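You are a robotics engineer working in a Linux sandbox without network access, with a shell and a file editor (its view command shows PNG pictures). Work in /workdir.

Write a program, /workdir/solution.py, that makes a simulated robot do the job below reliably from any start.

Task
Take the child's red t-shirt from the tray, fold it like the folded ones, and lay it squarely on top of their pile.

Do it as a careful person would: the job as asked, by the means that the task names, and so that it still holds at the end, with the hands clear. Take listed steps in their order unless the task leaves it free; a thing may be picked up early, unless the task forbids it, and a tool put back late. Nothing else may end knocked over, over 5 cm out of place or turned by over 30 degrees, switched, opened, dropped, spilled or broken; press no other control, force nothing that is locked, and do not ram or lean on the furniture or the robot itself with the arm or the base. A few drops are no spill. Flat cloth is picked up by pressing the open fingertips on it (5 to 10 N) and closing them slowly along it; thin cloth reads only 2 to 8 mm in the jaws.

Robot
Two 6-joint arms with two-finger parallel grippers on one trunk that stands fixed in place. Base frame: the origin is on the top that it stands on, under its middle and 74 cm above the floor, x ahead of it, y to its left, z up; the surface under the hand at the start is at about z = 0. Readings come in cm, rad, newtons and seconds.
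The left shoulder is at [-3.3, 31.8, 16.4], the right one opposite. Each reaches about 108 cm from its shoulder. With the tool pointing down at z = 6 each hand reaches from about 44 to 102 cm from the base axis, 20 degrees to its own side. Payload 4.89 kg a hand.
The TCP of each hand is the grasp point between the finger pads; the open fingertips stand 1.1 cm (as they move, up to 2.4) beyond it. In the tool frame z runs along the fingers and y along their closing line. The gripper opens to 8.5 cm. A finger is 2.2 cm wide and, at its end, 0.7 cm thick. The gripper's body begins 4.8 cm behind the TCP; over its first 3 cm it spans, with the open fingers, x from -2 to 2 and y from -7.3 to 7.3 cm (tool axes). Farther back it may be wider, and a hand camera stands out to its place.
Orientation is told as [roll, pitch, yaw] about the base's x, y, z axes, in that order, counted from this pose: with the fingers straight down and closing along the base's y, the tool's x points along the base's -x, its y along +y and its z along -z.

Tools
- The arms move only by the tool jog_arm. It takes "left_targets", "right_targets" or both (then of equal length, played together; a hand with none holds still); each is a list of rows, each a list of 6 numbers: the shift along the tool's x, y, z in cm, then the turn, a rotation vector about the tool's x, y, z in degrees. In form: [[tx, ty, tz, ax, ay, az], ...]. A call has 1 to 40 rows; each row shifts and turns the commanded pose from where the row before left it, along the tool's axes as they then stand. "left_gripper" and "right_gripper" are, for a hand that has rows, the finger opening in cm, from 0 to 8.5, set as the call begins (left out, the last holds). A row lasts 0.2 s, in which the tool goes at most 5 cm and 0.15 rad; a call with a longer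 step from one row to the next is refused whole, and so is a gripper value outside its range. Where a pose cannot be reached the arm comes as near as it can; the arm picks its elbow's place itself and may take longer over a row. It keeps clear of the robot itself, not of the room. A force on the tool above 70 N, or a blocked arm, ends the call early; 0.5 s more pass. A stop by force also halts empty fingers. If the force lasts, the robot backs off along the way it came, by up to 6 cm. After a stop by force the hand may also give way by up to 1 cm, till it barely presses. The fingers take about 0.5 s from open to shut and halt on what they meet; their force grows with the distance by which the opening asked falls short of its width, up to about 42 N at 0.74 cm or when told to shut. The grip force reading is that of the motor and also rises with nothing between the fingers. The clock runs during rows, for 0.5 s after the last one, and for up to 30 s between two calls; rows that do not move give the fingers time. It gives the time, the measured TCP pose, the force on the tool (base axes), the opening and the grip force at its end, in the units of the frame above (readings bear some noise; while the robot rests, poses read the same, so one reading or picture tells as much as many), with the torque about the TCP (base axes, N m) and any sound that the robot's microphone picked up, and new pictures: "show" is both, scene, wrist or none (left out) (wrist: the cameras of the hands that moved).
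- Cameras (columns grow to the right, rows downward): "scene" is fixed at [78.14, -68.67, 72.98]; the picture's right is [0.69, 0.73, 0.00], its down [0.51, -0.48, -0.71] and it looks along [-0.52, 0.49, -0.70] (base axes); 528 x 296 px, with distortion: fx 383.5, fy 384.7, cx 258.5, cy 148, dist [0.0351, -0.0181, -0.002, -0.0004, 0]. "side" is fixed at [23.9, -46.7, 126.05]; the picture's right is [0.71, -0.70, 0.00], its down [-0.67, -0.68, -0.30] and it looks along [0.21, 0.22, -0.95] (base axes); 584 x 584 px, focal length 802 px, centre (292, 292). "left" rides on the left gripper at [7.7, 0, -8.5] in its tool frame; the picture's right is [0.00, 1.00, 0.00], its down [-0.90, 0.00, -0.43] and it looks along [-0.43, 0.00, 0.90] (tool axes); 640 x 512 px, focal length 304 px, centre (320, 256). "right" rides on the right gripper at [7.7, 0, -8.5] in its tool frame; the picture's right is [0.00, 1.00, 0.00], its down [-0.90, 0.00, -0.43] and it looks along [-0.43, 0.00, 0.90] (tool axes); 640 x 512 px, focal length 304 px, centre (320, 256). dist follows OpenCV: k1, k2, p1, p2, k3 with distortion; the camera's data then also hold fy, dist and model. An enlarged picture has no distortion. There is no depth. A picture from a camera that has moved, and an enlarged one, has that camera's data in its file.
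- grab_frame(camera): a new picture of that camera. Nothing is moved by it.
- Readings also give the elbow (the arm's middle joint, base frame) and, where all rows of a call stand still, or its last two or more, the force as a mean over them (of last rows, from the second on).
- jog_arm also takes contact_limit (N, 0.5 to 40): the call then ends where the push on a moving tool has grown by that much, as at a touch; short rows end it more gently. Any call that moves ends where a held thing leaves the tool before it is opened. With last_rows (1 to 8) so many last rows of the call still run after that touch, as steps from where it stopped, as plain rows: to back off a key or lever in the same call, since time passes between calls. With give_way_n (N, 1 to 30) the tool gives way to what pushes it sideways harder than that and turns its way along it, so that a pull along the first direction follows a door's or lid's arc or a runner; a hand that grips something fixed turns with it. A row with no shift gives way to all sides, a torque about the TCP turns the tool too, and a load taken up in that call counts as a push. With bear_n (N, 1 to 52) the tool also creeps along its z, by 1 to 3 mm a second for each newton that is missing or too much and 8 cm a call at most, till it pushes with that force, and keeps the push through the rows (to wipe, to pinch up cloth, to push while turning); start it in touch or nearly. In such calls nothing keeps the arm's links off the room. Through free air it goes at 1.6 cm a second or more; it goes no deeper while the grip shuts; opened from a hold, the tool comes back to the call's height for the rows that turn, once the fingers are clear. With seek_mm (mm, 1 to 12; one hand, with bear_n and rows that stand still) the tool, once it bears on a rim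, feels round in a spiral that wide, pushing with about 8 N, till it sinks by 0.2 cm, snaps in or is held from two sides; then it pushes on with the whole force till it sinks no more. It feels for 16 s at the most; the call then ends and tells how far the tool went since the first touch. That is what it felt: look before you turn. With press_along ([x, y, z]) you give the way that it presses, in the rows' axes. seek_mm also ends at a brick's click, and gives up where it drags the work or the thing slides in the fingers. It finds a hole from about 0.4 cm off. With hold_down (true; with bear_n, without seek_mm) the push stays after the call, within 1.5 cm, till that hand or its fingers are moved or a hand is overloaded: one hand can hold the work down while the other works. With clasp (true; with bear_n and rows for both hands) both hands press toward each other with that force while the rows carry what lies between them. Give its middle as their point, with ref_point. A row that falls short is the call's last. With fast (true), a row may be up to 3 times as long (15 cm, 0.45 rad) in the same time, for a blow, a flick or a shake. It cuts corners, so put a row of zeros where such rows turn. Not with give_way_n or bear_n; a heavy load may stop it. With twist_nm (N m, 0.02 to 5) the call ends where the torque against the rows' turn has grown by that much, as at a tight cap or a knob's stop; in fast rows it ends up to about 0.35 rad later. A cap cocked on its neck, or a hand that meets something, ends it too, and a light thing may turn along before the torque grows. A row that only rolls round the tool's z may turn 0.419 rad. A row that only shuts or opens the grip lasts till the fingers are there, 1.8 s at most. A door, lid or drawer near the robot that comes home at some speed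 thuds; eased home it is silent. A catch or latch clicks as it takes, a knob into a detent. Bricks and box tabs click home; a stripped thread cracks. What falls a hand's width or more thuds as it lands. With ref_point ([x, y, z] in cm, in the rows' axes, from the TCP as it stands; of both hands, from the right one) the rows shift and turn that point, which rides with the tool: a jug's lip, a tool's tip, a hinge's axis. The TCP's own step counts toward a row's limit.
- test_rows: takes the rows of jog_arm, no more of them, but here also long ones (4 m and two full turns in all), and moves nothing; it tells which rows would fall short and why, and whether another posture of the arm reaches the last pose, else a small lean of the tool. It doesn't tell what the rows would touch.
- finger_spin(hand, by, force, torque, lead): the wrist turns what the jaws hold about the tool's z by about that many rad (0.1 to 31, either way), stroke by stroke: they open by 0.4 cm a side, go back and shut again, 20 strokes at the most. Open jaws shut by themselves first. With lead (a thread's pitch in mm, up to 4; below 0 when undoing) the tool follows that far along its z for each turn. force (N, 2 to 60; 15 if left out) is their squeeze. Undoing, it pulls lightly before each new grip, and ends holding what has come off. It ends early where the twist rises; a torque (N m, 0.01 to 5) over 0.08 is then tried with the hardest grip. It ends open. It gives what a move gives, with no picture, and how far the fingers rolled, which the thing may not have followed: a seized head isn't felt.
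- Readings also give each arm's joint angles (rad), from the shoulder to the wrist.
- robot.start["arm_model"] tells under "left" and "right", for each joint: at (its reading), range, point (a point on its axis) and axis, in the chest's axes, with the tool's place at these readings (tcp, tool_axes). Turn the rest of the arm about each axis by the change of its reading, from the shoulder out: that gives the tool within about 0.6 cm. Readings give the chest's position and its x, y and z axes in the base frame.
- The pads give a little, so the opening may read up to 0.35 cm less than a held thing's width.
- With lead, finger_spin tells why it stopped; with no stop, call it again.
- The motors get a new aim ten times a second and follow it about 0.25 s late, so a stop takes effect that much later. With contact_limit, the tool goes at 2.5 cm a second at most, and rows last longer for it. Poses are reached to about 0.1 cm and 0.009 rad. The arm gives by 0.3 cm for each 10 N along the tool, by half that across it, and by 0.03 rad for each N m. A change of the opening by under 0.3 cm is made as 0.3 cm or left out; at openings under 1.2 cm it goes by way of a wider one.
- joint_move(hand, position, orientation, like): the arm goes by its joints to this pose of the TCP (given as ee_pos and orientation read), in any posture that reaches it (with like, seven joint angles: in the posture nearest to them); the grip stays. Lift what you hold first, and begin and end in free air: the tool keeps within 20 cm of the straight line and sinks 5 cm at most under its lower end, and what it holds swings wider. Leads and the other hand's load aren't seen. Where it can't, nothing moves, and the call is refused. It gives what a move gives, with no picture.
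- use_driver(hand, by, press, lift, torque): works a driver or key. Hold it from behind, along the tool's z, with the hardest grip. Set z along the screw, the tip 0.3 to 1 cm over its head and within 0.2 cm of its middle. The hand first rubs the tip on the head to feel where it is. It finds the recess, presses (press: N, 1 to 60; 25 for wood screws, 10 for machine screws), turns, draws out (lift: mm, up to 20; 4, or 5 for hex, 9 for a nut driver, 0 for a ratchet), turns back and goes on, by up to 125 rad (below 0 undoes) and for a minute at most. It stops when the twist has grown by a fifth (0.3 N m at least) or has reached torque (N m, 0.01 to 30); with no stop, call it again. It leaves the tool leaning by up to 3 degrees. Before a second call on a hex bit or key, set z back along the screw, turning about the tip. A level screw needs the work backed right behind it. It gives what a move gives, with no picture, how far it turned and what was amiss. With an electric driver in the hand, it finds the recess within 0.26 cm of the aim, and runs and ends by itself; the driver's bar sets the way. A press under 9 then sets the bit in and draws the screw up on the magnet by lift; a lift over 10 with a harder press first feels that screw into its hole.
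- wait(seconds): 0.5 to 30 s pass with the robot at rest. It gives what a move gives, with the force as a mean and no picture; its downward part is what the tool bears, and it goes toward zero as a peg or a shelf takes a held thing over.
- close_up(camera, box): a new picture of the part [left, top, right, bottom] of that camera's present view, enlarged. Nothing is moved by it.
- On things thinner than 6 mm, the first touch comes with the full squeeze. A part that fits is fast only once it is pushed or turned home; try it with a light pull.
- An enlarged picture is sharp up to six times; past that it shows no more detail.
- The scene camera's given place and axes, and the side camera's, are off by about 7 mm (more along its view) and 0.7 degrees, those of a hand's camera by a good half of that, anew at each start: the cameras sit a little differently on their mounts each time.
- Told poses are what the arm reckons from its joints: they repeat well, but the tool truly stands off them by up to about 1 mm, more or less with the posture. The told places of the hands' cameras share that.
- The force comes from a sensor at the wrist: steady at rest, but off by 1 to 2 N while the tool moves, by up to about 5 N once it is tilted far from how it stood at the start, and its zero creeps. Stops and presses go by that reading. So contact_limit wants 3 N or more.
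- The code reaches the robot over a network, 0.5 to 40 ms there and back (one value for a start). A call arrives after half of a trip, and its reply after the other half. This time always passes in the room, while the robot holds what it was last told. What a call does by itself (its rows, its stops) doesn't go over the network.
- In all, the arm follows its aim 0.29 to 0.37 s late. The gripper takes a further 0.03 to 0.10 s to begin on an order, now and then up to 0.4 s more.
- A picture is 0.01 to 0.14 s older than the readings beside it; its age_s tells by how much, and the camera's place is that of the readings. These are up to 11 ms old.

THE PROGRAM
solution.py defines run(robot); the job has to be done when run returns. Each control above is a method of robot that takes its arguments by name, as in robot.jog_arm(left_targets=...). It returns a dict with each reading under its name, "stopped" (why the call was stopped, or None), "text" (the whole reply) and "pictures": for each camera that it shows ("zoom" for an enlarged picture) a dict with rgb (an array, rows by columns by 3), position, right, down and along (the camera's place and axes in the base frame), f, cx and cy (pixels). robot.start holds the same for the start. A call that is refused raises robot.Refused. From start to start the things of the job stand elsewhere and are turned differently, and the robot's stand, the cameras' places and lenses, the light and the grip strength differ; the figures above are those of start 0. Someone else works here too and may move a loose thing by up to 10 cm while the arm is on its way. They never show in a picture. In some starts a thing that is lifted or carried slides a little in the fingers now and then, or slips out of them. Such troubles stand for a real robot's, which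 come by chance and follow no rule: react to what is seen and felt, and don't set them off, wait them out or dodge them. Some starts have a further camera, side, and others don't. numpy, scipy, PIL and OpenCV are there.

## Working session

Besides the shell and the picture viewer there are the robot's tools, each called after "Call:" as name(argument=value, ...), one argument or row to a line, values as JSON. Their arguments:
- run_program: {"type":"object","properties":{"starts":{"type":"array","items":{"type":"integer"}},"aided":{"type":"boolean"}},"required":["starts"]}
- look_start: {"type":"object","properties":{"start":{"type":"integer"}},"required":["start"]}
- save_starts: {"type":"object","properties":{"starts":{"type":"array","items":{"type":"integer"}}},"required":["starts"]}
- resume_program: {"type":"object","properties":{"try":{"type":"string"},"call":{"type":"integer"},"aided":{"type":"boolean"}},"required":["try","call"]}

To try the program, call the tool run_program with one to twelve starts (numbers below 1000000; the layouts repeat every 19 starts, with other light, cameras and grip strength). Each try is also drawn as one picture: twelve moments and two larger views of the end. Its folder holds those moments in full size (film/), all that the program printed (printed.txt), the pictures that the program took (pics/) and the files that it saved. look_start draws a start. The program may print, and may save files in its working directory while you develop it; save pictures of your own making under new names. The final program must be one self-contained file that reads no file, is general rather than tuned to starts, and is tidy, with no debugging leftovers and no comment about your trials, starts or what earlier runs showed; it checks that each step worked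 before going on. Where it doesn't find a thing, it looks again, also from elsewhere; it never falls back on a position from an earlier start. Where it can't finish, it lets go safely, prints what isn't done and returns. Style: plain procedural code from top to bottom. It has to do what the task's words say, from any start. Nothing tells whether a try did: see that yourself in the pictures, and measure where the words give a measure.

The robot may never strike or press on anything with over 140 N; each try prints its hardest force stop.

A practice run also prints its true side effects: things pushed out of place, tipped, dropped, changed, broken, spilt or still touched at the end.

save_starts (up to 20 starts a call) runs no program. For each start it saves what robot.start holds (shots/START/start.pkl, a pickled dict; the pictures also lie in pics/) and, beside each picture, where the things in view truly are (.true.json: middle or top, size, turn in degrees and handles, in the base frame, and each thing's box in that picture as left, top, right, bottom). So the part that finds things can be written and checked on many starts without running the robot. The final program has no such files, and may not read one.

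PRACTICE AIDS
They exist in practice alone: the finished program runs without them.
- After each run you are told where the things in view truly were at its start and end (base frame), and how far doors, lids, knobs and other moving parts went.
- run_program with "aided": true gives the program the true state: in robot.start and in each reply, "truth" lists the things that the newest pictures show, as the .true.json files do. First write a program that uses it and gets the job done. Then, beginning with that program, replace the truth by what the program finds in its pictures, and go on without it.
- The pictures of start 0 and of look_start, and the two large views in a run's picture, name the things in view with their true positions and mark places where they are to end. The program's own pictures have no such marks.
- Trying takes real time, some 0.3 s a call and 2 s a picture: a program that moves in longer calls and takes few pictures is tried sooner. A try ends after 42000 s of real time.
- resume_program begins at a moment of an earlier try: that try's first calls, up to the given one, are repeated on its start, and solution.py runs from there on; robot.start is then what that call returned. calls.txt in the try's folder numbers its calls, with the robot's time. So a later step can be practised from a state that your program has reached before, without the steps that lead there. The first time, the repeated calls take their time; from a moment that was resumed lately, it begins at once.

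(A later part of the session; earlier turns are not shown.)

```bash
cd /workdir; cat dev/p4_plan.py
```

```text
# ---------------------------------------------------------------- planning

def map_reach(hand):
    """What it costs the hand, in leaning and crowding, to have its fingertips at each place and level."""
    tips = np.stack([raised(square(0, REACH_HALF, REACH_CELL), z) for z in REACH_LEVELS], 2)
    costs = np.full(tips.shape[:-1], 60.0)
    for notches, bearing in [(0, 0)] + list(itertools.product(range(1, 6), np.arange(12) * np.pi / 6)):
        axes = leaning(bearing, 0, notches * NOTCH, 0)
        lean_cost = np.where(tips[..., 2] < 5, 2 if notches < 3 else 4, 0.5) * notches ** 2
        q = joints_for(hand, tips - FINGERTIP * axes[:, 2], axes) * [1, 1, 1, 1, 1, 0]
        open_cells = np.isfinite(q).all(-1) & (lean_cost < costs)
        cost = lean_cost[open_cells] + crowding(clearance(hand, q[open_cells], PARKED))
        costs[open_cells] = np.minimum(costs[open_cells], cost)
    return costs


def reach_cost(hand, tips):
    cells = (tips - [-REACH_HALF, -REACH_HALF, REACH_LEVELS[0]]) / [REACH_CELL, REACH_CELL, np.diff(REACH_LEVELS)[0]]
    return ndimage.map_coordinates(world["reach"][hand], np.moveaxis(cells, -1, 0), order=1, mode="nearest")


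def level_line(first, second):
    """The line between two places on the table, as a capsule."""
    first, second = np.broadcast_arrays(raised(first[..., None, :2], 0), raised(second[..., None, :2], 0.01))
    return first, second, np.zeros(1)


def tangle_cost(left, right):
    """What it costs that the arms come near each other, or cross, with the hands at these places."""
    return 0.08 * np.clip(20 - gap(level_line(SHOULDER["left"], left), level_line(SHOULDER["right"], right)), 0, None) ** 2


def pair_cost(left, right):
    return reach_cost("left", left) + reach_cost("right", right) + tangle_cost(left, right)


def snag_cost(first, second, margin=8):
    """What it costs that cloth hanging between two places comes near the mast or an arm's foot."""
    feet = np.array([[0, 0, 0], *(SHOULDER[hand] * [1, 1, 0] for hand in HANDS)])
    room = gap(level_line(first, second), (feet, feet - [[9, 0, 0], [1, 0, 0], [1, 0, 0]], np.array([2, 8, 8])))
    return 0.1 * np.clip(margin - room, 0, None) ** 2 + 100 * (room < 0)


def table_depth(places):
    """How far the places are inside the part of the table that the robot and the tray leave free."""
    depths = [depth_in(world["table"], places), length(places) - 7]
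    depths += [length(places - SHOULDER[hand][:2]) - 9 for hand in HANDS]
    if world["tray"]:
        depths.append(-depth_in(world["tray"], places))
    return np.min(depths, 0)


def free_depth(places):
    """How far the places are inside the bare part of the table."""
    return np.minimum(table_depth(places), -depth_in(world["pile"], places) - BOARD_MARGIN)


def stroke_lines(kind, span, sense):
    """The ways of the two hands' fingertips through a stroke. Sense 1 has the left hand on the stroke's left."""
    corners = np.insert(STROKES[kind]["way"] + [(-1.5, 2), (0, 1)], 1, 1, axis=1)
    line = subdivide(corners, np.ceil(length(np.diff(corners, axis=0)) / 4.5))
    return np.array([line * [1, side * span / 2, 1] for side in (sense, -sense)])


def best_sites(kind, span, sense):
    """Frames in which a stroke could end, each with its cost, the best first."""
    stroke, lines = STROKES[kind], stroke_lines(kind, span, sense)
    middles = square(0, REACH_HALF, 2.0).reshape(-1, 2)
    middles = middles[free_depth(middles) > 0]
    alongs = np.tile(direction(np.radians(np.arange(0, 360, 5))), (len(middles), 1))
    middles, cost = middles.repeat(72, 0), np.zeros(len(alongs))

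    def placed(along, left, z=0.5):
        return raised(middles + along * alongs + left * leftward(alongs), z)

    outline = subdivide(stroke["body"], np.ceil(length(np.diff(stroke["body"], axis=0)) / 4))
    inner = outline[1::3] * (1, 0.3)
    for (along, left), side in itertools.product(np.r_[outline, inner], (1, -1)):
        depth = free_depth(placed(along, side * left)[:, :2])
        cost += 0.02 * np.clip(5 - depth, 0, None) ** 2 + (4 if kind == "hem" else 1.5) * np.clip(1 - depth, 0, None) ** 2
        middles, alongs, cost = middles[cost < 60], alongs[cost < 60], cost[cost < 60]
    for left, right in np.moveaxis(lines, 1, 0)[::-3]:
        left, right = placed(*left), placed(*right)
        cost += 0.3 * (reach_cost("left", left) + reach_cost("right", right)) + 0.5 * snag_cost(left, right)
        cost += tangle_cost(left, right)
        middles, alongs, cost = middles[cost < 60], alongs[cost < 60], cost[cost < 60]
    for (along, left), side in itertools.product(stroke["sleeves"], (1, -1)):
        cost += 0.5 * np.clip(3 - free_depth(placed(along, side * left)[:, :2]), 0, None) ** 2
    for (along, left), side in itertools.product(stroke["either"], (1, -1)):
        cost += np.minimum(*(reach_cost(hand, placed(along, side * left)) for hand in HANDS))
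    for along, left in stroke["both"]:
        left, right = placed(along, sense * left), placed(along, -sense * left)
        cost += pair_cost(left, right) + sum(0.5 * np.clip(4 - free_depth(grip[:, :2]), 0, None) ** 2 for grip in (left, right))
    sites = []
    while len(sites) < stroke["choices"] and cost.size and cost.min() < 80:
        best = cost.argmin()
        sites.append((cost[best], frame(middles[best], alongs[best])))
        cost[length(middles - middles[best]) + 25 * length(alongs - alongs[best]) < 7] = np.inf
    return sites


def arcs(offsets, start, end, count):
    """The best curved ways between two places, with their costs, for hands that keep these offsets from them."""
    share = np.linspace(0, 1, count)[:, None]
    bends = square(0, 42, 7).reshape(-1, 1, 2)
    ways = (1 - share) * start[:2] + share * end[:2] + 2 * share * (1 - share) * bends
    ways = raised(ways, np.interp(np.arange(count), [0, min(7, count - 1)], [start[2], end[2]]))
    costs = sum(0.4 * reach_cost(hand, ways + offset).sum(1) for hand, offset in offsets.items())
    costs += 0.002 * length(bends[:, 0]) ** 2
    best = np.argsort(costs)[:20]
    return ways[best], costs[best]


def carry_route(starts, ends, span):
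    """The ways of both hands that carry the shirt between them, and their cost."""
    count = max(int(length(ends - starts).max() / 3.8) + 3, 8)
    (left, left_cost), (right, right_cost) = (arcs({hand: 0}, *way, count) for hand, *way in zip(HANDS, starts, ends))
    left, right = np.broadcast_arrays(left[:, None], right)
    costs = snag_cost(left, right) + 0.3 * tangle_cost(left, right) + np.clip(length(left - right) - span, 0, None) ** 2
    costs = costs.sum(-1) + left_cost[:, None] + right_cost
    best = np.unravel_index(costs.argmin(), costs.shape)
    return np.array([left[best], right[best]]), costs[best] + 0.1 * count


def postures(hand, tips, closings, aheads, stiffness):
    """The joint angles and their costs for every orientation of the tool at every place of a path.

    The orientations are a grid: jaws this way round or that, and notches of leaning across and along
    the closing line and of twist. Each place has a stiffness against each of the three kinds of notch.
    """
    flip, side, ahead, twist = np.meshgrid([1, -1], np.arange(-5, 6), np.arange(-5, 6), np.arange(-6, 7), indexing="ij")
    for tip, closing, wanted, stiff in zip(tips, closings, aheads, stiffness):
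        axes = leaning(closing + (flip < 0) * np.pi, side * NOTCH, flip * wanted + ahead * NOTCH, twist * NOTCH)
        q = joints_for(hand, tip - FINGERTIP * axes[..., 2], axes)
        cost = stiff[0] * side ** 2.0 + stiff[1] * ahead ** 2 + stiff[2] * twist ** 2
        usable = (cost < 30) & (np.abs(q[..., 5]) < 2.6) & np.isfinite(q).all(-1)
        cost[usable] += crowding(clearance(hand, q[usable]))
        yield q, np.where(usable & (cost < 100), cost, np.inf)


def cheapest_way(hand, grid, other_way):
    """The cheapest sequence of postures in which the orientation changes by a notch at most, and its cost.

    The shoulder cannot turn through straight behind, so all postures keep to one side of that.
    """
    totals, toll = [], 0.3
    pan_side = np.sign(np.nansum([q[..., 0].flat[cost.argmin()] for q, cost in grid]))
    for (q, cost), other_q in zip(grid, other_way):
        before = totals[-1] if totals else np.zeros(cost.shape)
        for axis in (1, 2, 3):
            before = np.minimum(before, ndimage.minimum_filter1d(before, 3, axis, mode="nearest") + toll)
        total = np.where(pan_side * q[..., 0] > -2.4, before + cost, np.inf)
        usable = np.isfinite(total)
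        if not usable.any():
            return np.inf, None
        if other_q is not None:
            arm = pick(links(hand, q[usable]), slice(2, None))
            total[usable] += crowding(gap(arm, links(OTHER[hand], other_q)) - KEEP_OFF)
        totals.append(total)
    cells = np.moveaxis(np.indices(totals[0].shape), 0, -1)
    tolls, way = 0, []
    for total, (q, _) in zip(totals[::-1], grid[::-1]):
        cell = np.unravel_index((total + tolls).argmin(), total.shape)
        way.insert(0, q[cell])
        steps = np.abs(cells - cell)
        tolls = np.where((steps.max(-1) > 1) | (steps[..., 0] > 0), np.inf, toll * steps.sum(-1))
    return totals[-1].min(), np.array(way)


def plan(paths):
    """The cost and the joint angles for the hands along their paths; None if there are none. An idle arm is parked."""
    grids = {hand: list(postures(hand, *path)) for hand, path in paths.items()}
    ways = {hand: itertools.repeat(None if hand in paths else PARKED) for hand in HANDS}
    costs = {}
    for hand in list(paths) * len(paths):
        costs[hand], ways[hand] = cheapest_way(hand, grids[hand], ways[OTHER[hand]])
        if ways[hand] is None:
            return np.inf, None
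    for hand in paths:
        other_way = ways[OTHER[hand]] if OTHER[hand] in paths else PARKED
        if clearance(hand, ways[hand], other_way).min() < 0 or np.abs(np.diff(ways[hand], axis=0)).max() > 1.2:
            return np.inf, None
    return sum(costs.values()), {hand: ways[hand] for hand in paths}


def stiffness_along(count, air, end):
    """Stiff at the pinch, where both fingertips must touch, and as given in the air and at the end."""
    stiffness = np.tile(np.array(air, float), (count, 1))
    stiffness[:PINCH + 2] = [0.3, 0.5, 0.3]
    stiffness[PINCH - 1:PINCH + 1] = [3.5, 99, 4]
    stiffness[-3:] = end
    return stiffness


def pass_options(kind, grips, span, sites, side=0):
    """The ways of both hands' fingertips from the grips through a stroke, with cost and site, the best first.

    The first grip is to end on the stroke's left (side 1), on its right (-1) or on either (0).
    """
    heights = APPROACH + (4.5, 9, 13.5)
    lifts = np.array([raised(np.tile(grip, (len(heights), 1)), heights) for grip in grips])
    options = []
    for sense, order in [(sense, order) for sense in sites for order in (1, -1) if side in (0, sense * order)]:
        starts, lines = lifts[::order], stroke_lines(kind, span, sense)
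        pinch_cost = tangle_cost(*starts[:, 0]) + sum(reach_cost(*task)[PINCH] for task in zip(HANDS, starts))
        for cost, site in sites[sense] if pinch_cost < 60 else ():
            strokes = raised(from_frame(site, lines[..., :2]), lines[..., 2])
            route, route_cost = carry_route(starts[:, -1], strokes[:, 0], span)
            if pinch_cost + route_cost < 80:
                tips = np.concatenate([starts, route[:, 1:-1], strokes], 1)
                options.append((cost + pinch_cost + route_cost, tips, dict(site, kind=kind, side=sense * order, order=order)))
    return sorted(options, key=lambda option: option[0])


def best_pass(kind, options):
    """The cost, the joint angles and the site of the option that the arms can best follow; else None."""
    best = None
    for rough_cost, tips, site in options:
        if best and best[0] < rough_cost + 3:
            break
        count = tips.shape[1]
        closings = np.unwrap(heading(tips[0] - tips[1])) + (0 if kind == "hem" else np.pi / 2)
        stiffness = stiffness_along(count, [0.08, 0.08, 0.02], [0.4, 0.4, 0.6 if kind == "hem" else 0.03])
        cost, ways = plan({hand: (way, closings, np.zeros(count), stiffness) for hand, way in zip(HANDS, tips)})
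        print("   option", round(rough_cost, 1), site["kind"], site["side"] * site["order"], site["middle"], round(np.degrees(heading(site["along"]))), "dp", round(cost, 1))  # DEV
        cost = rough_cost + 0.5 * cost + (0.4 * folding_cost(site) if ways and kind == "hem" else 0)
        if ways and (not best or cost < best[0]):
            best = cost, ways, site
    return best


def plan_pass(kind, grips, span, side):
    """Joint angles for both hands to pinch the grips, carry the shirt and lay it down, and the site.

    Where the mast stands between the shirt and all good sites, the plan is for a relay instead: the
    shirt is put down where the hands can take hold of it anew and go on.
    """
    sites = {sense: best_sites(kind, span, sense) for sense in (1, -1)}
    best = best_pass(kind, pass_options(kind, grips, span, sites, side)[:10])
    if best:
        return best[1:]
    relays = []
    for option in pass_options("relay", grips, span, {sense: best_sites("relay", span, sense) for sense in (1, -1)}):
        ends = option[1][::option[2]["order"], -1, :2]
        onward = pass_options(kind, ends, span, {sense: sites[sense][:2] for sense in sites}, side)
        relays += [(option[0] + onward[0][0], option, onward[:2])] if onward else []
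    for rough_cost, option, onward in sorted(relays, key=lambda relay: relay[0])[:12]:
        second = (not best or best[0] > rough_cost + 6) and best_pass(kind, onward)
        first = second and best_pass(kind, [option])
        if first and (not best or first[0] + second[0] < best[0]):
            best = first[0] + second[0], *first[1:]
    if not best:
        raise Setback("the hands have no way to spread the shirt from where it lies")
    return best[1:]


def plan_course(courses, half):
    """The cost and the joint angles for the best of these courses of the fingertips.

    Both hands go this far to the course's sides, or else one keeps to it, by preference one that is out.
    """
    teams = [dict(zip(HANDS, (side, -side))) for side in (half, -half)] if half else [{hand: 0} for hand in HANDS]
    choices = [(np.inf, None)]
    for team, course in itertools.product(teams, courses):
        tips, closings, *rest = course(team)
        across = raised(leftward(direction(closings)), 0)
        paths = {hand: (tips + offset * across, closings, *rest) for hand, offset in team.items()}
        crossed = half and tangle_cost(paths["left"][0], paths["right"][0]).max() > 30
        if not crossed and all(reach_cost(hand, path[0]).max() < 55 for hand, path in paths.items()):
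            cost, ways = plan(paths)
            choices.append((cost + 3 * sum(np.allclose(joints(hand), PARKED, atol=0.05) for hand in team), ways))
    return min(choices, key=lambda choice: choice[0])


def plan_fold(grip, goal, end_height, half=0):
    """Joint angles to pinch the grip and take it over to the goal in an arch, with the fingers trailing."""
    reach = length(goal - grip)
    angles = np.linspace(0, np.pi, max(8, int(reach / 3)))[1:]
    shares = (1 - np.cos(angles)) / 2
    arch = raised(grip + shares[:, None] * (goal - grip), 0.3 + (end_height - 0.3) * shares + 0.41 * reach * np.sin(angles))
    tips = np.concatenate([raised(np.tile(grip, (PINCH + 1, 1)), APPROACH), arch])
    aheads = np.r_[np.zeros(PINCH + 1), -0.6 * angles / np.pi]
    course = tips, np.full(len(tips), heading(goal - grip)), aheads, stiffness_along(len(tips), [0.6, 0.2, 1.5], [1, 0.5, 3])
    return plan_course([lambda hands: course], half)


def moved(box, local):
    return frame(from_frame(box, local), box["along"], box["size"])


def plan_carry(bundle, pile):
    """Joint angles for both hands to peel the bundle up by its fold, turn it and lay it on the pile, collar first."""
    source, target = moved(bundle, (bundle["size"][0] / 2 - CARRY_INSET, 0)), moved(pile, (bundle["size"][0] / 2 - CARRY_LEAD, 0))
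    heights = np.linspace(0.8, LAY[0, 1], 9)
    peel = raised(from_frame(source, np.outer(np.minimum(0.7 * (heights - 0.8), 12), (-1, 0))), heights)
    lift = np.r_[peel[0] + np.outer(APPROACH, UP), peel[1:]]
    lay = raised(from_frame(target, LAY * (1, 0)), LAY[:, 1])
    first = heading(source["along"])
    shortest = angle_between(source, target)

    def course(team, turn):
        count = int(max(length(lay[0] - lift[-1]) / 3.8, abs(turn) / 0.2)) + 3
        turns = first + turn * np.linspace(0, 1, count)
        ways, costs = arcs({hand: side * raised(leftward(direction(turns)), 0) for hand, side in team.items()}, lift[-1], lay[0], count)
        route = ways[(costs + snag_cost(ways, ways, 16).sum(1)).argmin()]
        tips = np.concatenate([lift, route[1:-1], lay])
        closings = np.r_[np.full(len(lift), first), turns[1:-1], np.full(len(lay), first + turn)]
        stiffness = stiffness_along(len(tips), [0.3, 0.15, 0.4], [1, 0.3, 3])
        return tips, closings, np.zeros(len(tips)), stiffness

    turns = [turn for turn in (shortest, shortest - np.copysign(2 * np.pi, shortest)) if abs(turn) < 4]
    return plan_course([functools.partial(course, turn=turn) for turn in turns], bundle["size"][1] / 2 - 1.8)


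def swung(pile, shifts, turns, share, local):
    """Where a place on the pile is after this share of a slide, which is a steady turn about a fixed point."""
    reach = share * np.sinc(share * turns / (2 * np.pi)) / np.sinc(turns / (2 * np.pi))
    middles = pile["middle"] @ (1, 1j) + shifts @ (1, 1j) * reach * np.exp(0.5j * turns * (share - 1))
    places = middles + complex(*local) * np.exp(1j * (heading(pile["along"]) + turns * share))
    return np.stack([places.real, places.imag], -1)


def slip_risk(side, shifts, turns, across):
    """How many times the table's friction the fingers need to slide the board, if they press on the margin ahead.

    The board bears on its corners, with its weight and with the press.
    """
    corners = np.array([(1, 1), (1, -1), (-1, 1), (-1, -1)]) * (side["size"] / 2 + BOARD_GRIP)
    loads = 0.035 + np.array([1 + across / corners[0, 1], 1 - across / corners[0, 1], 0, 0]) / 2
    moves = np.array([swung(side, shifts, turns, 0.01, corner) - from_frame(side, corner) for corner in corners])
    drags = np.einsum("i,i...->i...", loads, unit(moves @ side["axes"].T + 1e-9))
    force, torque = drags.sum(0), np.einsum("ij,i...j->...", leftward(corners - (corners[0, 0], across)), drags)
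    return np.hypot(np.abs(force[..., 0]) + 2 * np.abs(torque) / WIDE_OPEN, force[..., 1])


def plan_slide(pile, goal):
    """Joint angles for one hand to press its open fingers on the pile's board and slide it toward the goal.

    Gives them with the frame that the pile reaches, which is short of the goal if the hand cannot safely do it all.
    """
    shift, turn = goal["middle"] - pile["middle"], angle_between(pile, goal)
    sides = [turned(pile, toward) for toward in np.r_[pile["axes"], -pile["axes"]]]
    choices = []
    for side, offset, share in itertools.product(sides, (-1, -0.5, 0, 0.5, 1), (1, 0.8, 0.6, 0.45, 0.3, 0.2, 0.12)):
        press = side["size"] / 2 + (BOARD_GRIP, -4)
        press[1] *= offset
        choices.append(((1 + 15 * max(slip_risk(side, shift, turn, press[1]) - 1.4, 0) ** 2) / share, side, press, share))
    for _, side, press, share in sorted(choices, key=lambda choice: choice[0]):
        shares = np.linspace(0, share, int(share * (length(shift) / 3 + abs(turn) / 0.12)) + 2)
        places = swung(side, shift, turn, shares, press)
        tips = np.r_[raised(places[0], BOARD_HEIGHT) + np.outer(APPROACH, UP), raised(places[1:], BOARD_HEIGHT)]
        closings = heading(side["axes"][1]) + turn * np.r_[np.zeros(PINCH), shares]
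        cost, ways = plan_course([lambda team: (tips, closings, np.zeros(len(tips)), np.full((len(tips), 3), 99.0))], 0)
        if cost < 60:
            print("      press option", round(np.degrees(angle_between(pile, side))), round(press[1]), share, slip_risk(side, shift, turn, press[1]).round(2), np.round(cost))  # DEV
            return ways, frame(swung(pile, shift, turn, share, (0, 0)), direction(heading(pile["along"]) + share * turn), pile["size"])
    raise Setback("neither hand has a way to slide the pile")


def board_sites(bundle, pile):
    """Frames to which the pile can be slid on its board so that both hands reach it, with their costs, the best first."""
    turns = np.radians(np.arange(-130, 131, 10))
    shifts = square(0, 48, 2.0).reshape(-1, 2).repeat(len(turns), 0)
    turns = np.resize(turns, len(shifts))
    cost = 0.2 * length(shifts) + 6 * np.abs(turns)
    corners = raised(from_frame(bundle, [[(9, 7.5)], [(9, -7.5)]]), 0.5)
    side = 7.5 if pair_cost(*corners) < pair_cost(*corners[::-1]) else -7.5
    for along, z in LAY[[1, 4, -1]]:
        cost += pair_cost(*(raised(swung(pile, shifts, turns, 1, (along + 9, left)), z) for left in (side, -side)))
    rim = square(0, 0.5, 0.125).reshape(-1, 2)
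    for local in rim[np.abs(rim).max(1) > 0.49] * (pile["size"] + 2 * BOARD_MARGIN):
        shifts, turns, cost = shifts[cost < 90], turns[cost < 90], cost[cost < 90]
        swept = swung(pile, shifts, turns, np.linspace(0, 1, 9)[:, None], local)
        room = np.minimum(table_depth(swept), -depth_in(bundle, swept) - 3)
        cost[(room < np.minimum(room[0], 0) - 0.5).any(0)] = np.inf
    sites = []
    while len(sites) < 4 and cost.size and cost.min() < 90:
        best = cost.argmin()
        along = direction(heading(pile["along"]) + turns[best])
        sites.append((cost[best], frame(pile["middle"] + shifts[best], along, pile["size"])))
        cost[length(shifts - shifts[best]) + 20 * np.abs(turns - turns[best]) < 7] = np.inf
    return sites


def plan_delivery(bundle, pile):
    """The cost of getting the bundle onto the pile, and the frame in which the pile must stand for that."""
    best = plan_carry(bundle, pile)[0], pile
    for rough_cost, goal in board_sites(bundle, pile) if best[0] > 70 else ():
        if rough_cost + 25 < best[0]:
            cost = rough_cost + plan_carry(bundle, goal)[0]
            best = min(best, (cost, goal), key=lambda choice: choice[0])
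    return best


def folding_cost(site):
    """What the folds and the carry to the pile cost over the usual, if the shirt's hem is laid down at this site."""
    moves = [[(v, side * u), (v, side * (18 - u))] for v, u in ((-30, 20), (-1, 15)) for side in (1, -1)]
    costs = [plan_fold(*from_frame(site, move), 1.5)[0] for move in moves]
    costs.append(plan_fold(*from_frame(site, [(-39, 0), (2, 0)]), 2.4, 7.5)[0] - 10)
    costs.append(plan_delivery(frame(from_frame(site, (-7, 0)), -site["along"], FOLDED), world["pile"])[0] - 10)
    print("      folding", np.round(costs, 1))  # DEV
    return np.clip(np.array(costs) - 5, 0, 150).sum()
```

```bash
cd /workdir; cat dev/p5_steps.py
```

```text
# ---------------------------------------------------------------- seeing where things are

def survey():
    """Look round for the table, first ahead and then behind. Gives the places of the shirt and the pile."""
    views = [look(disc(np.array([42, -32]), 34))]
    for middle in np.array([(42, 32), (-36, 36), (-30, -10), (-36, -45), (70, 0)]):
        views.append(look(disc(middle, 34)))
        world["table"] = find_table(views)
        red, yellow = find_patch(views, "red", 2), find_patch(views, "yellow", PILE_HEIGHT)
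        if yellow is None and "pile" in world:
            yellow = world["pile"]["middle"]
        if red is not None and yellow is not None and (len(views) > 3 or min(red[0], yellow[0]) > 10):
            return red, yellow
    raise Setback("the shirt or the pile is not to be found")


def see_pile(seed):
    """Note where the pile is now."""
    eyes = []
    for _ in range(3):
        view = look(disc(seed, 20), eyes)
        pile = find_pile(view)
        print("   pile", pile and (pile["middle"].round(1), pile["size"], round(np.degrees(heading(pile["along"])), 1)))  # DEV
        if pile and np.abs(pile["size"] - FOLDED).max() < 2:
            world["pile"] = pile
            return
        eyes.append(view["eye"])
        seed = find_patch([view], "yellow", PILE_HEIGHT)
        seed = survey()[1] if seed is None else seed
    raise Setback("the pile is not to be seen as a whole")


def see_shirt(places, z=0.5):
    """The shirt, which should lie about these places. It is looked at from elsewhere till all of it shows."""
    eyes, best = [], None
    for _ in range(4):
        view = look(places, eyes)
        shirt = find_shirt(view, z)
        if shirt is None:
            places = disc(survey()[0], 25)
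            continue
        if best is None or shirt["clear"].mean() > best["clear"].mean():
            best = dict(shirt, view=view)
        if best["clear"].mean() > 0.98 - 0.05 * len(eyes):
            return best
        eyes.append(view["eye"])
        places = surroundings(shirt, 4)
    raise Setback("the shirt is not to be seen as a whole")


def surroundings(shirt, margin):
    """Some places round the shirt, and its middle."""
    ring = [extreme(shirt["outline"], out) + margin * out for out in direction(np.arange(20) * np.pi / 10)]
    return np.array(ring + [shirt["cells"].mean(0)])


def unmoved(hand, shirt, place):
    """Whether the hand's camera shows the shirt's outline round this place as it was."""
    now = find_shirt(take_picture(hand), shirt["z"])
    near = now and now["outline"][now["clear"] & (length(now["outline"] - place) < 12)]
    if near is None or len(near) < 20:
        return False
    print("   hover", hand, len(near), np.percentile(cKDTree(shirt["outline"]).query(near)[0], [25, 50, 75]).round(1))  # DEV
    return np.median(cKDTree(shirt["outline"]).query(near)[0]) < 1.3


# ---------------------------------------------------------------- handling cloth

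def opening(hand):
    return world["reading"][hand + "_opening"]


def holding(hands):
    return all(opening(hand) > 0.05 for hand in hands)


def let_go(hands, grip):
    """Open the jaws this far and draw the hands back from the cloth."""
    stay(hands, 1, grip)
    world["trail"], paths = {}, {}
    for hand in hands:
        tcp, axes = pose(hand)
        drifts = square(0, 6, 2.0).reshape(-1, 2)
        goals = tcp + 3 * UP - 8 * axes[:, 2] + raised(drifts, 0) if tcp[2] < 25 else tcp + raised(drifts, 0)
        ways = joints_for(hand, tcp + np.linspace(0.25, 1, 4)[:, None, None] * (goals - tcp), axes)
        costs = crowding(clearance(hand, ways, joints(OTHER[hand]))).sum(0) + 0.5 * length(drifts) ** 2
        paths[hand] = [(goals[costs.argmin()], axes)]
    follow(paths, 3)


def clear_grip(grip, inward):
    """The grip, moved inward on the cloth till the fingers keep off the tray's rim, the board and the table's edge."""
    places = grip + np.arange(0, 5.1, 0.5)[:, None] * unit(inward)
    room = np.maximum(free_depth(places), depth_in(world["tray"], places) - 1 if world["tray"] else -np.inf)
    return places[np.minimum(room, 3).argmax()]


def pinch(ways, shirt, grip):
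    """Bring the hands down at the start of their ways and pinch up the cloth. Tells whether all of them hold it."""
    travel({hand: ways[hand][0] if hand in ways else PARKED for hand in HANDS})
    if not any(unmoved(hand, shirt, tool_pose(hand, way[PINCH])[0][:2]) for hand, way in ways.items()):
        print("The shirt is not where it was.")
        return False
    follow(poses(ways, slice(1, PINCH)), 4.2, grip)
    for hand, path in poses(ways, slice(PINCH, PINCH + 1)).items():
        follow({hand: path}, contact_limit=5)
    stay(ways, 2, bear_n=6)
    stay(ways, 1, 0, bear_n=6)
    world["trail"] = {hand: [pose(hand)] for hand in ways}
    print("   pinch", [(hand, opening(hand), np.round(pose(hand)[0], 1).tolist(), round(np.degrees(np.arccos(min(1, -pose(hand)[1][2, 2]))))) for hand in ways])  # DEV
    if holding(ways):
        return True
    print("The pinch missed the cloth.")
    let_go(ways, grip)
    return False


def haul(paths, step):
    """Move hands that hold cloth. If it leaves one of them, they go on, so that the rest of it is put down."""
    while any(paths.values()):
        try:
            follow(paths, step)
        except Setback:
            if "left the tool" not in (world["reading"]["stopped"] or ""):
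                raise
            print("The cloth slipped from a hand.")
        finally:
            offsets = sum(length(np.array([tcp for tcp, _ in path]) - pose(hand)[0]) for hand, path in paths.items())
            done = offsets.argmin() + 1
            for hand, path in paths.items():
                world["trail"][hand] += path[:done]
        paths = {hand: path[done:] for hand, path in paths.items()}


def put_back():
    """Take whatever the hands hold back the way that it came, and let go of it there."""
    if world["trail"]:
        with contextlib.suppress(Setback, world["robot"].Refused):
            follow({hand: [(tcp + UP, axes) for tcp, axes in path[::-1]] for hand, path in world["trail"].items()}, 3)
    with contextlib.suppress(Setback, world["robot"].Refused):
        let_go(HANDS, 4)


def haul_apart(ways, step):
    """Haul the shirt with both hands, which part by degrees and no farther than the cloth between them lets them."""
    (left, left_axes), (right, right_axes) = (tool_pose(hand, ways[hand][PINCH + 1:]) for hand in HANDS)
    apart = left - right + FINGERTIP * (left_axes - right_axes)[..., 2]
    allowed, first = length(apart[0]), 0
    while first < len(apart):
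        pull = np.subtract(world["reading"]["right_force"], world["reading"]["left_force"]) / 2
        taut = first > 0 and dot(pull, unit(apart[first - 1])) > 9
        print("   apart", round(allowed, 1), dot(pull, unit(apart[first - 1])).round(1))  # DEV
        allowed += -2.5 if taut else 3.5
        wider = np.flatnonzero(length(apart[first:]) > allowed)
        part = slice(first, len(apart) if taut or not wider.size else first + wider[0] + 1)
        excess = unit(apart) * np.clip(length(apart) - allowed, 0, None)[:, None] / 2
        haul({"left": list(zip(left - excess, left_axes))[part],
              "right": list(zip(right + excess, right_axes))[part]}, step)
        first = part.stop


# ---------------------------------------------------------------- the job

def make_pass(shirt, kind, grips, side):
    """Take the shirt up by two places and lay it down in a stroke. Gives it anew, and the site if it was moved."""
    if world["tray"] is None or depth_in(world["tray"], shirt["cells"].mean(0)) < 5:
        grips = np.array([clear_grip(grip, shirt["cells"].mean(0) - grip) for grip in grips])
    span = length(grips[0] - grips[1]) + 1 if kind == "hem" else SLEEVE_SPAN
    ways, site = plan_pass(kind, grips, span, side)
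    print("pass", kind, side, grips.round(1).tolist(), site["kind"], site["side"] * site["order"], site["middle"], round(np.degrees(heading(site["along"]))))  # DEV
    if not pinch(ways, shirt, 4):
        return see_shirt(surroundings(shirt, 6), shirt["z"]), None
    haul_apart(ways, 4.6)
    held = holding(HANDS)
    let_go(HANDS, 3)
    covered = np.array(STROKES[site["kind"]]["body"] + STROKES[site["kind"]]["sleeves"] + [(0, span / 2 + 2)])
    return see_shirt(from_frame(site, np.r_[covered, covered * (1, -1)])), dict(site, held=held)


def spread_shirt(shirt):
    """Lay the shirt flat on its face. Gives the shirt and the frame of its body.

    Hanging by its sleeves shakes it out and settles which face is up; a stroke by the hem then smooths it.
    """
    last, side, hem_passes = None, 1, 0
    for _ in range(10):
        body = find_body(shirt)
        if body and lies_flat(shirt, body):
            if not shows_front(shirt, body):
                return shirt, body
            outline = to_frame(body, shirt["outline"])
            kind, side = "sleeves", -1
            grips = from_frame(body, [side_grip(outline, -1, "sleeve"), side_grip(outline, 1, "sleeve")])
        elif last and last["kind"] == "relay":
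            kind, grips = "sleeves", far_ends(shirt, last["side"] * leftward(last["along"]))
        elif last and last["kind"] == "sleeves" or body and hem_passes < 3:
            kind, side = "hem", 1
            grips = hem_corners(shirt, -last["along"] if last and last["kind"] == "sleeves" else body["along"])
        else:
            kind, side = "sleeves", 1
            grips = np.array(sorted(far_ends(shirt), key=lambda end: length(end - SHOULDER["left"][:2])))
        shirt, site = make_pass(shirt, kind, grips, side)
        if site:
            last = site if site["held"] else None
            hem_passes = hem_passes + 1 if kind == "hem" else 0
    raise Setback("the shirt would not lie flat")


def fold(shirt, grip, goal, end_height, allowance):
    """Pinch the shirt at the grip and lay that place on the goal.

    A thick pinch has used up cloth, so the way is shortened by the allowance for each cm in the jaws.
    """
    cost, ways = plan_fold(grip, goal, end_height)
    if ways is None:
        raise Setback("neither hand has a way for the next fold")
    print("fold", grip.round(1), goal.round(1), list(ways), round(cost, 1))  # DEV
    if pinch(ways, shirt, 4):
        (hand, path), = poses(ways, slice(PINCH + 1, None)).items()
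        extra = allowance * (0.28 - min(opening(hand), 0.5)) * unit(goal - grip)
        haul({hand: [(tcp + raised(extra * share, 0), axes)
                     for (tcp, axes), share in zip(path, np.linspace(0, 1, len(path)))]}, 3)
        let_go(ways, 2.5)


def side_grip(outline, side, part):
    """The place just inside a sleeve's end or a corner of the hem, in the frame of the body."""
    outline = outline[side * outline[:, 1] > 0]
    if part == "hem":
        v = extreme(outline, (1, side))[0] - 2.5
        return np.array([v, outline[np.abs(outline[:, 0] - v) < 0.5, 1].mean() - 0.9 * side])
    outline = outline[outline[:, 0] < 21]
    end = extreme(outline, (0, side))
    return end + 1.8 * unit(outline[length(outline - end) < 4.5].mean(0) - end)


def fold_sides(shirt, body):
    """Fold each side in, its sleeve first, to the width of the pile. Gives the shirt and the frame of its body."""
    half = world["pile"]["size"][1] / 2
    flat = to_frame(body, shirt["outline"])
    for side, part in itertools.product((1, -1), ("sleeve", "hem")):
        v, u = to_frame(body, shirt["outline"]).T
        near = v > 30 if part == "hem" else v < 18
        lack = np.clip(half - np.percentile(u[near & (u > half / 2)], 60), -2, 2) if side < 0 else 0
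        crease = half + (0.2 if part == "hem" else 0.7) + lack / 2
        v, u = side_grip(flat, side, part)
        goal = from_frame(body, (v - 1.5 * (part == "hem"), 2 * side * crease - u))
        for _ in range(3):
            outline = to_frame(body, shirt["outline"])
            end = from_frame(body, side_grip(outline, side, part))
            grip = clear_grip(end, goal - end)
            fold(shirt, grip, goal + end - grip, *((1.2, 0) if part == "hem" else (1.8, 13)))
            shirt = see_shirt(surroundings(shirt, 2))
            local, body = to_frame(body, goal), track(body, outline[side * outline[:, 1] < 3], shirt["outline"])
            goal = from_frame(body, local)
            v, u = to_frame(body, shirt["outline"]).T
            print("   sides", side, part, round(crease, 1), widths(body, shirt))  # DEV
            if (side * u[v > 30 if part == "hem" else v < 18]).max() < half + 2.5:
                break
        else:
            raise Setback(f"a {part} would not stay folded in")
    return shirt, body


def see_bundle(places, along, z):
    """The folded shirt about these places, with its box, which points about this way."""
    shirt = see_shirt(places, z)
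    box = turned(shirt_box(shirt), along)
    v = to_frame(box, shirt["outline"])[:, 0]
    fold = box["size"][0] / 2
    shirt["box"] = frame(from_frame(box, ((v.min() + fold) / 2, 0)), box["along"], (fold - v.min(), box["size"][1]))
    print("   box", shirt["box"]["size"], widths(shirt["box"], shirt))  # DEV
    return shirt


def fold_collar_over(shirt):
    """Take both shoulders over to the hem. Gives the shirt; its box points from the collar to the fold."""
    for _ in range(3):
        strip = shirt["box"]
        v, u = to_frame(strip, shirt["outline"]).T
        top = u[v < v.min() + 5]
        middle, half = (top.min() + top.max()) / 2, np.ptp(top) / 2 - 1.5
        grip = max(v[np.abs(u - middle - side * half) < 0.6].min() for side in (1, -1)) + 1.2
        crease = v.min() + world["pile"]["size"][0] + 0.2
        cost, ways = plan_fold(*from_frame(strip, [(grip, middle), (2 * crease - grip, 0)]), 2.4, half)
        if ways is None:
            raise Setback("the hands have no way to fold the collar over")
        print("   collar", round(half, 1), round(cost, 1))  # DEV
        if pinch(ways, shirt, 4.5):
            haul(poses(ways, slice(PINCH + 1, None)), 3)
            let_go(HANDS, 4)
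            return see_bundle(surroundings(shirt, 2), -strip["along"], 1.2)
        shirt = see_bundle(surroundings(shirt, 6), strip["along"], 0.5)
    raise Setback("the shoulders could not be pinched")


def see_covered_pile(seed, along):
    """Note where the pile is now that the shirt lies on it."""
    box, (offset, bearing) = see_bundle(disc(seed, 20), along, PILE_HEIGHT + 1.2)["box"], world["cover"]
    box = turned(box, box["axes"][box["size"].argmax()] * np.sign(box["axes"][box["size"].argmax()] @ along))
    world["pile"] = frame(from_frame(box, offset), bearing @ box["axes"], world["pile"]["size"])


def slide_pile(goal):
    """Press on the margin of the pile's board and slide it to the goal."""
    for _ in range(8):
        pile = world["pile"]
        print("   slide", (goal["middle"] - pile["middle"]).round(1), np.degrees(angle_between(pile, goal)).round(1))  # DEV
        if length(goal["middle"] - pile["middle"]) < 2 and abs(angle_between(pile, goal)) < 0.12:
            return
        ways, reached = plan_slide(pile, goal)
        (hand, path), = poses(ways).items()
        travel({hand: ways[hand][0], OTHER[hand]: PARKED})
        follow({hand: path[1:PINCH]}, 4.2)
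        follow({hand: [(raised(path[PINCH][0][:2], BOARD_HEIGHT + 0.3), path[PINCH][1])]}, contact_limit=5)
        print("   press", hand, pose(hand)[0].round(1), to_frame(pile, pose(hand)[0][:2]).round(1))  # DEV
        if abs(pose(hand)[0][2] - OPEN_FINGERTIP - BOARD_HEIGHT) < 0.5:
            stay([hand], 2, bear_n=28)
            follow({hand: [(raised(tcp[:2], pose(hand)[0][2]), axes) for tcp, axes in path[PINCH + 1:]]}, 2, bear_n=28)
            print("   slid", pose(hand)[0].round(1), world["reading"][hand + "_force"])  # DEV
            pile = reached
        clear = {hand: [(pose(hand)[0] + 12 * UP, pose(hand)[1])]}
        with contextlib.suppress(Setback):
            follow(clear)
        follow(clear)
        if world["cover"]:
            see_covered_pile(pile["middle"], pile["along"])
        else:
            see_pile(pile["middle"])
    raise Setback("the pile would not slide to its place")


def put_on_pile(shirt):
    """Take the bundle up by the corners of its fold and lay it on the pile. Gives it anew."""
    for _ in range(3):
        pile, box = world["pile"], shirt["box"]
        cost, ways = plan_carry(box, pile)
        if ways is None:
            raise Setback("the hands have no way to the pile")
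        print("carry", round(cost, 1), box["size"].round(1))  # DEV
        if pinch(ways, shirt, 5):
            haul(poses(ways, slice(PINCH + 1, 1 - len(LAY))), 2.5)
            [take_picture(hand) for hand in HANDS]  # DEV
            haul(poses(ways, slice(1 - len(LAY), None)), 2.5)
            follow({hand: [(pose(hand)[0] + raised(2 * pile["along"], 0), pose(hand)[1])] for hand in HANDS}, 1.2, grip=5)
            let_go(HANDS, 5)
            return see_bundle(disc(pile["middle"], 20), pile["along"], PILE_HEIGHT + 1.2)
        shirt = see_bundle(surroundings(shirt, 6), box["along"], 1.2)
    raise Setback("the bundle could not be pinched")


def do_job():
    red, yellow = survey()
    see_pile(yellow)
    shirt = see_shirt(disc(red, 20), 1.0)
    world["tray"] = find_tray(shirt["view"], shirt["cells"].mean(0))
    shirt, body = spread_shirt(shirt)
    shirt, body = fold_sides(shirt, body)
    shirt["box"] = turned(shirt_box(shirt), body["along"])
    shirt = fold_collar_over(shirt)
    see_pile(world["pile"]["middle"])
    home = world["pile"]
    slide_pile(plan_delivery(shirt["box"], home)[1])
    shirt = put_on_pile(shirt)
    print("   result", widths(world["pile"], shirt))  # DEV
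    world["cover"] = to_frame(shirt["box"], world["pile"]["middle"]), shirt["box"]["axes"] @ world["pile"]["along"]
    slide_pile(home)
    take_picture(shirt["hand"], raised(world["pile"]["middle"], 6))  # DEV


def run(robot):
    dev_start(robot)  # DEV
    world.update(robot=robot, reading=robot.start, reach={hand: map_reach(hand) for hand in HANDS},
                 offsets=dict.fromkeys(HANDS, np.zeros(3)), trail={}, cover=None)
    try:
        for hand in HANDS:
            calibrate(hand)
        do_job()
    except (Setback, robot.Refused) as setback:
        put_back()
        print(f"The shirt is not folded on the pile: {setback}.")
```

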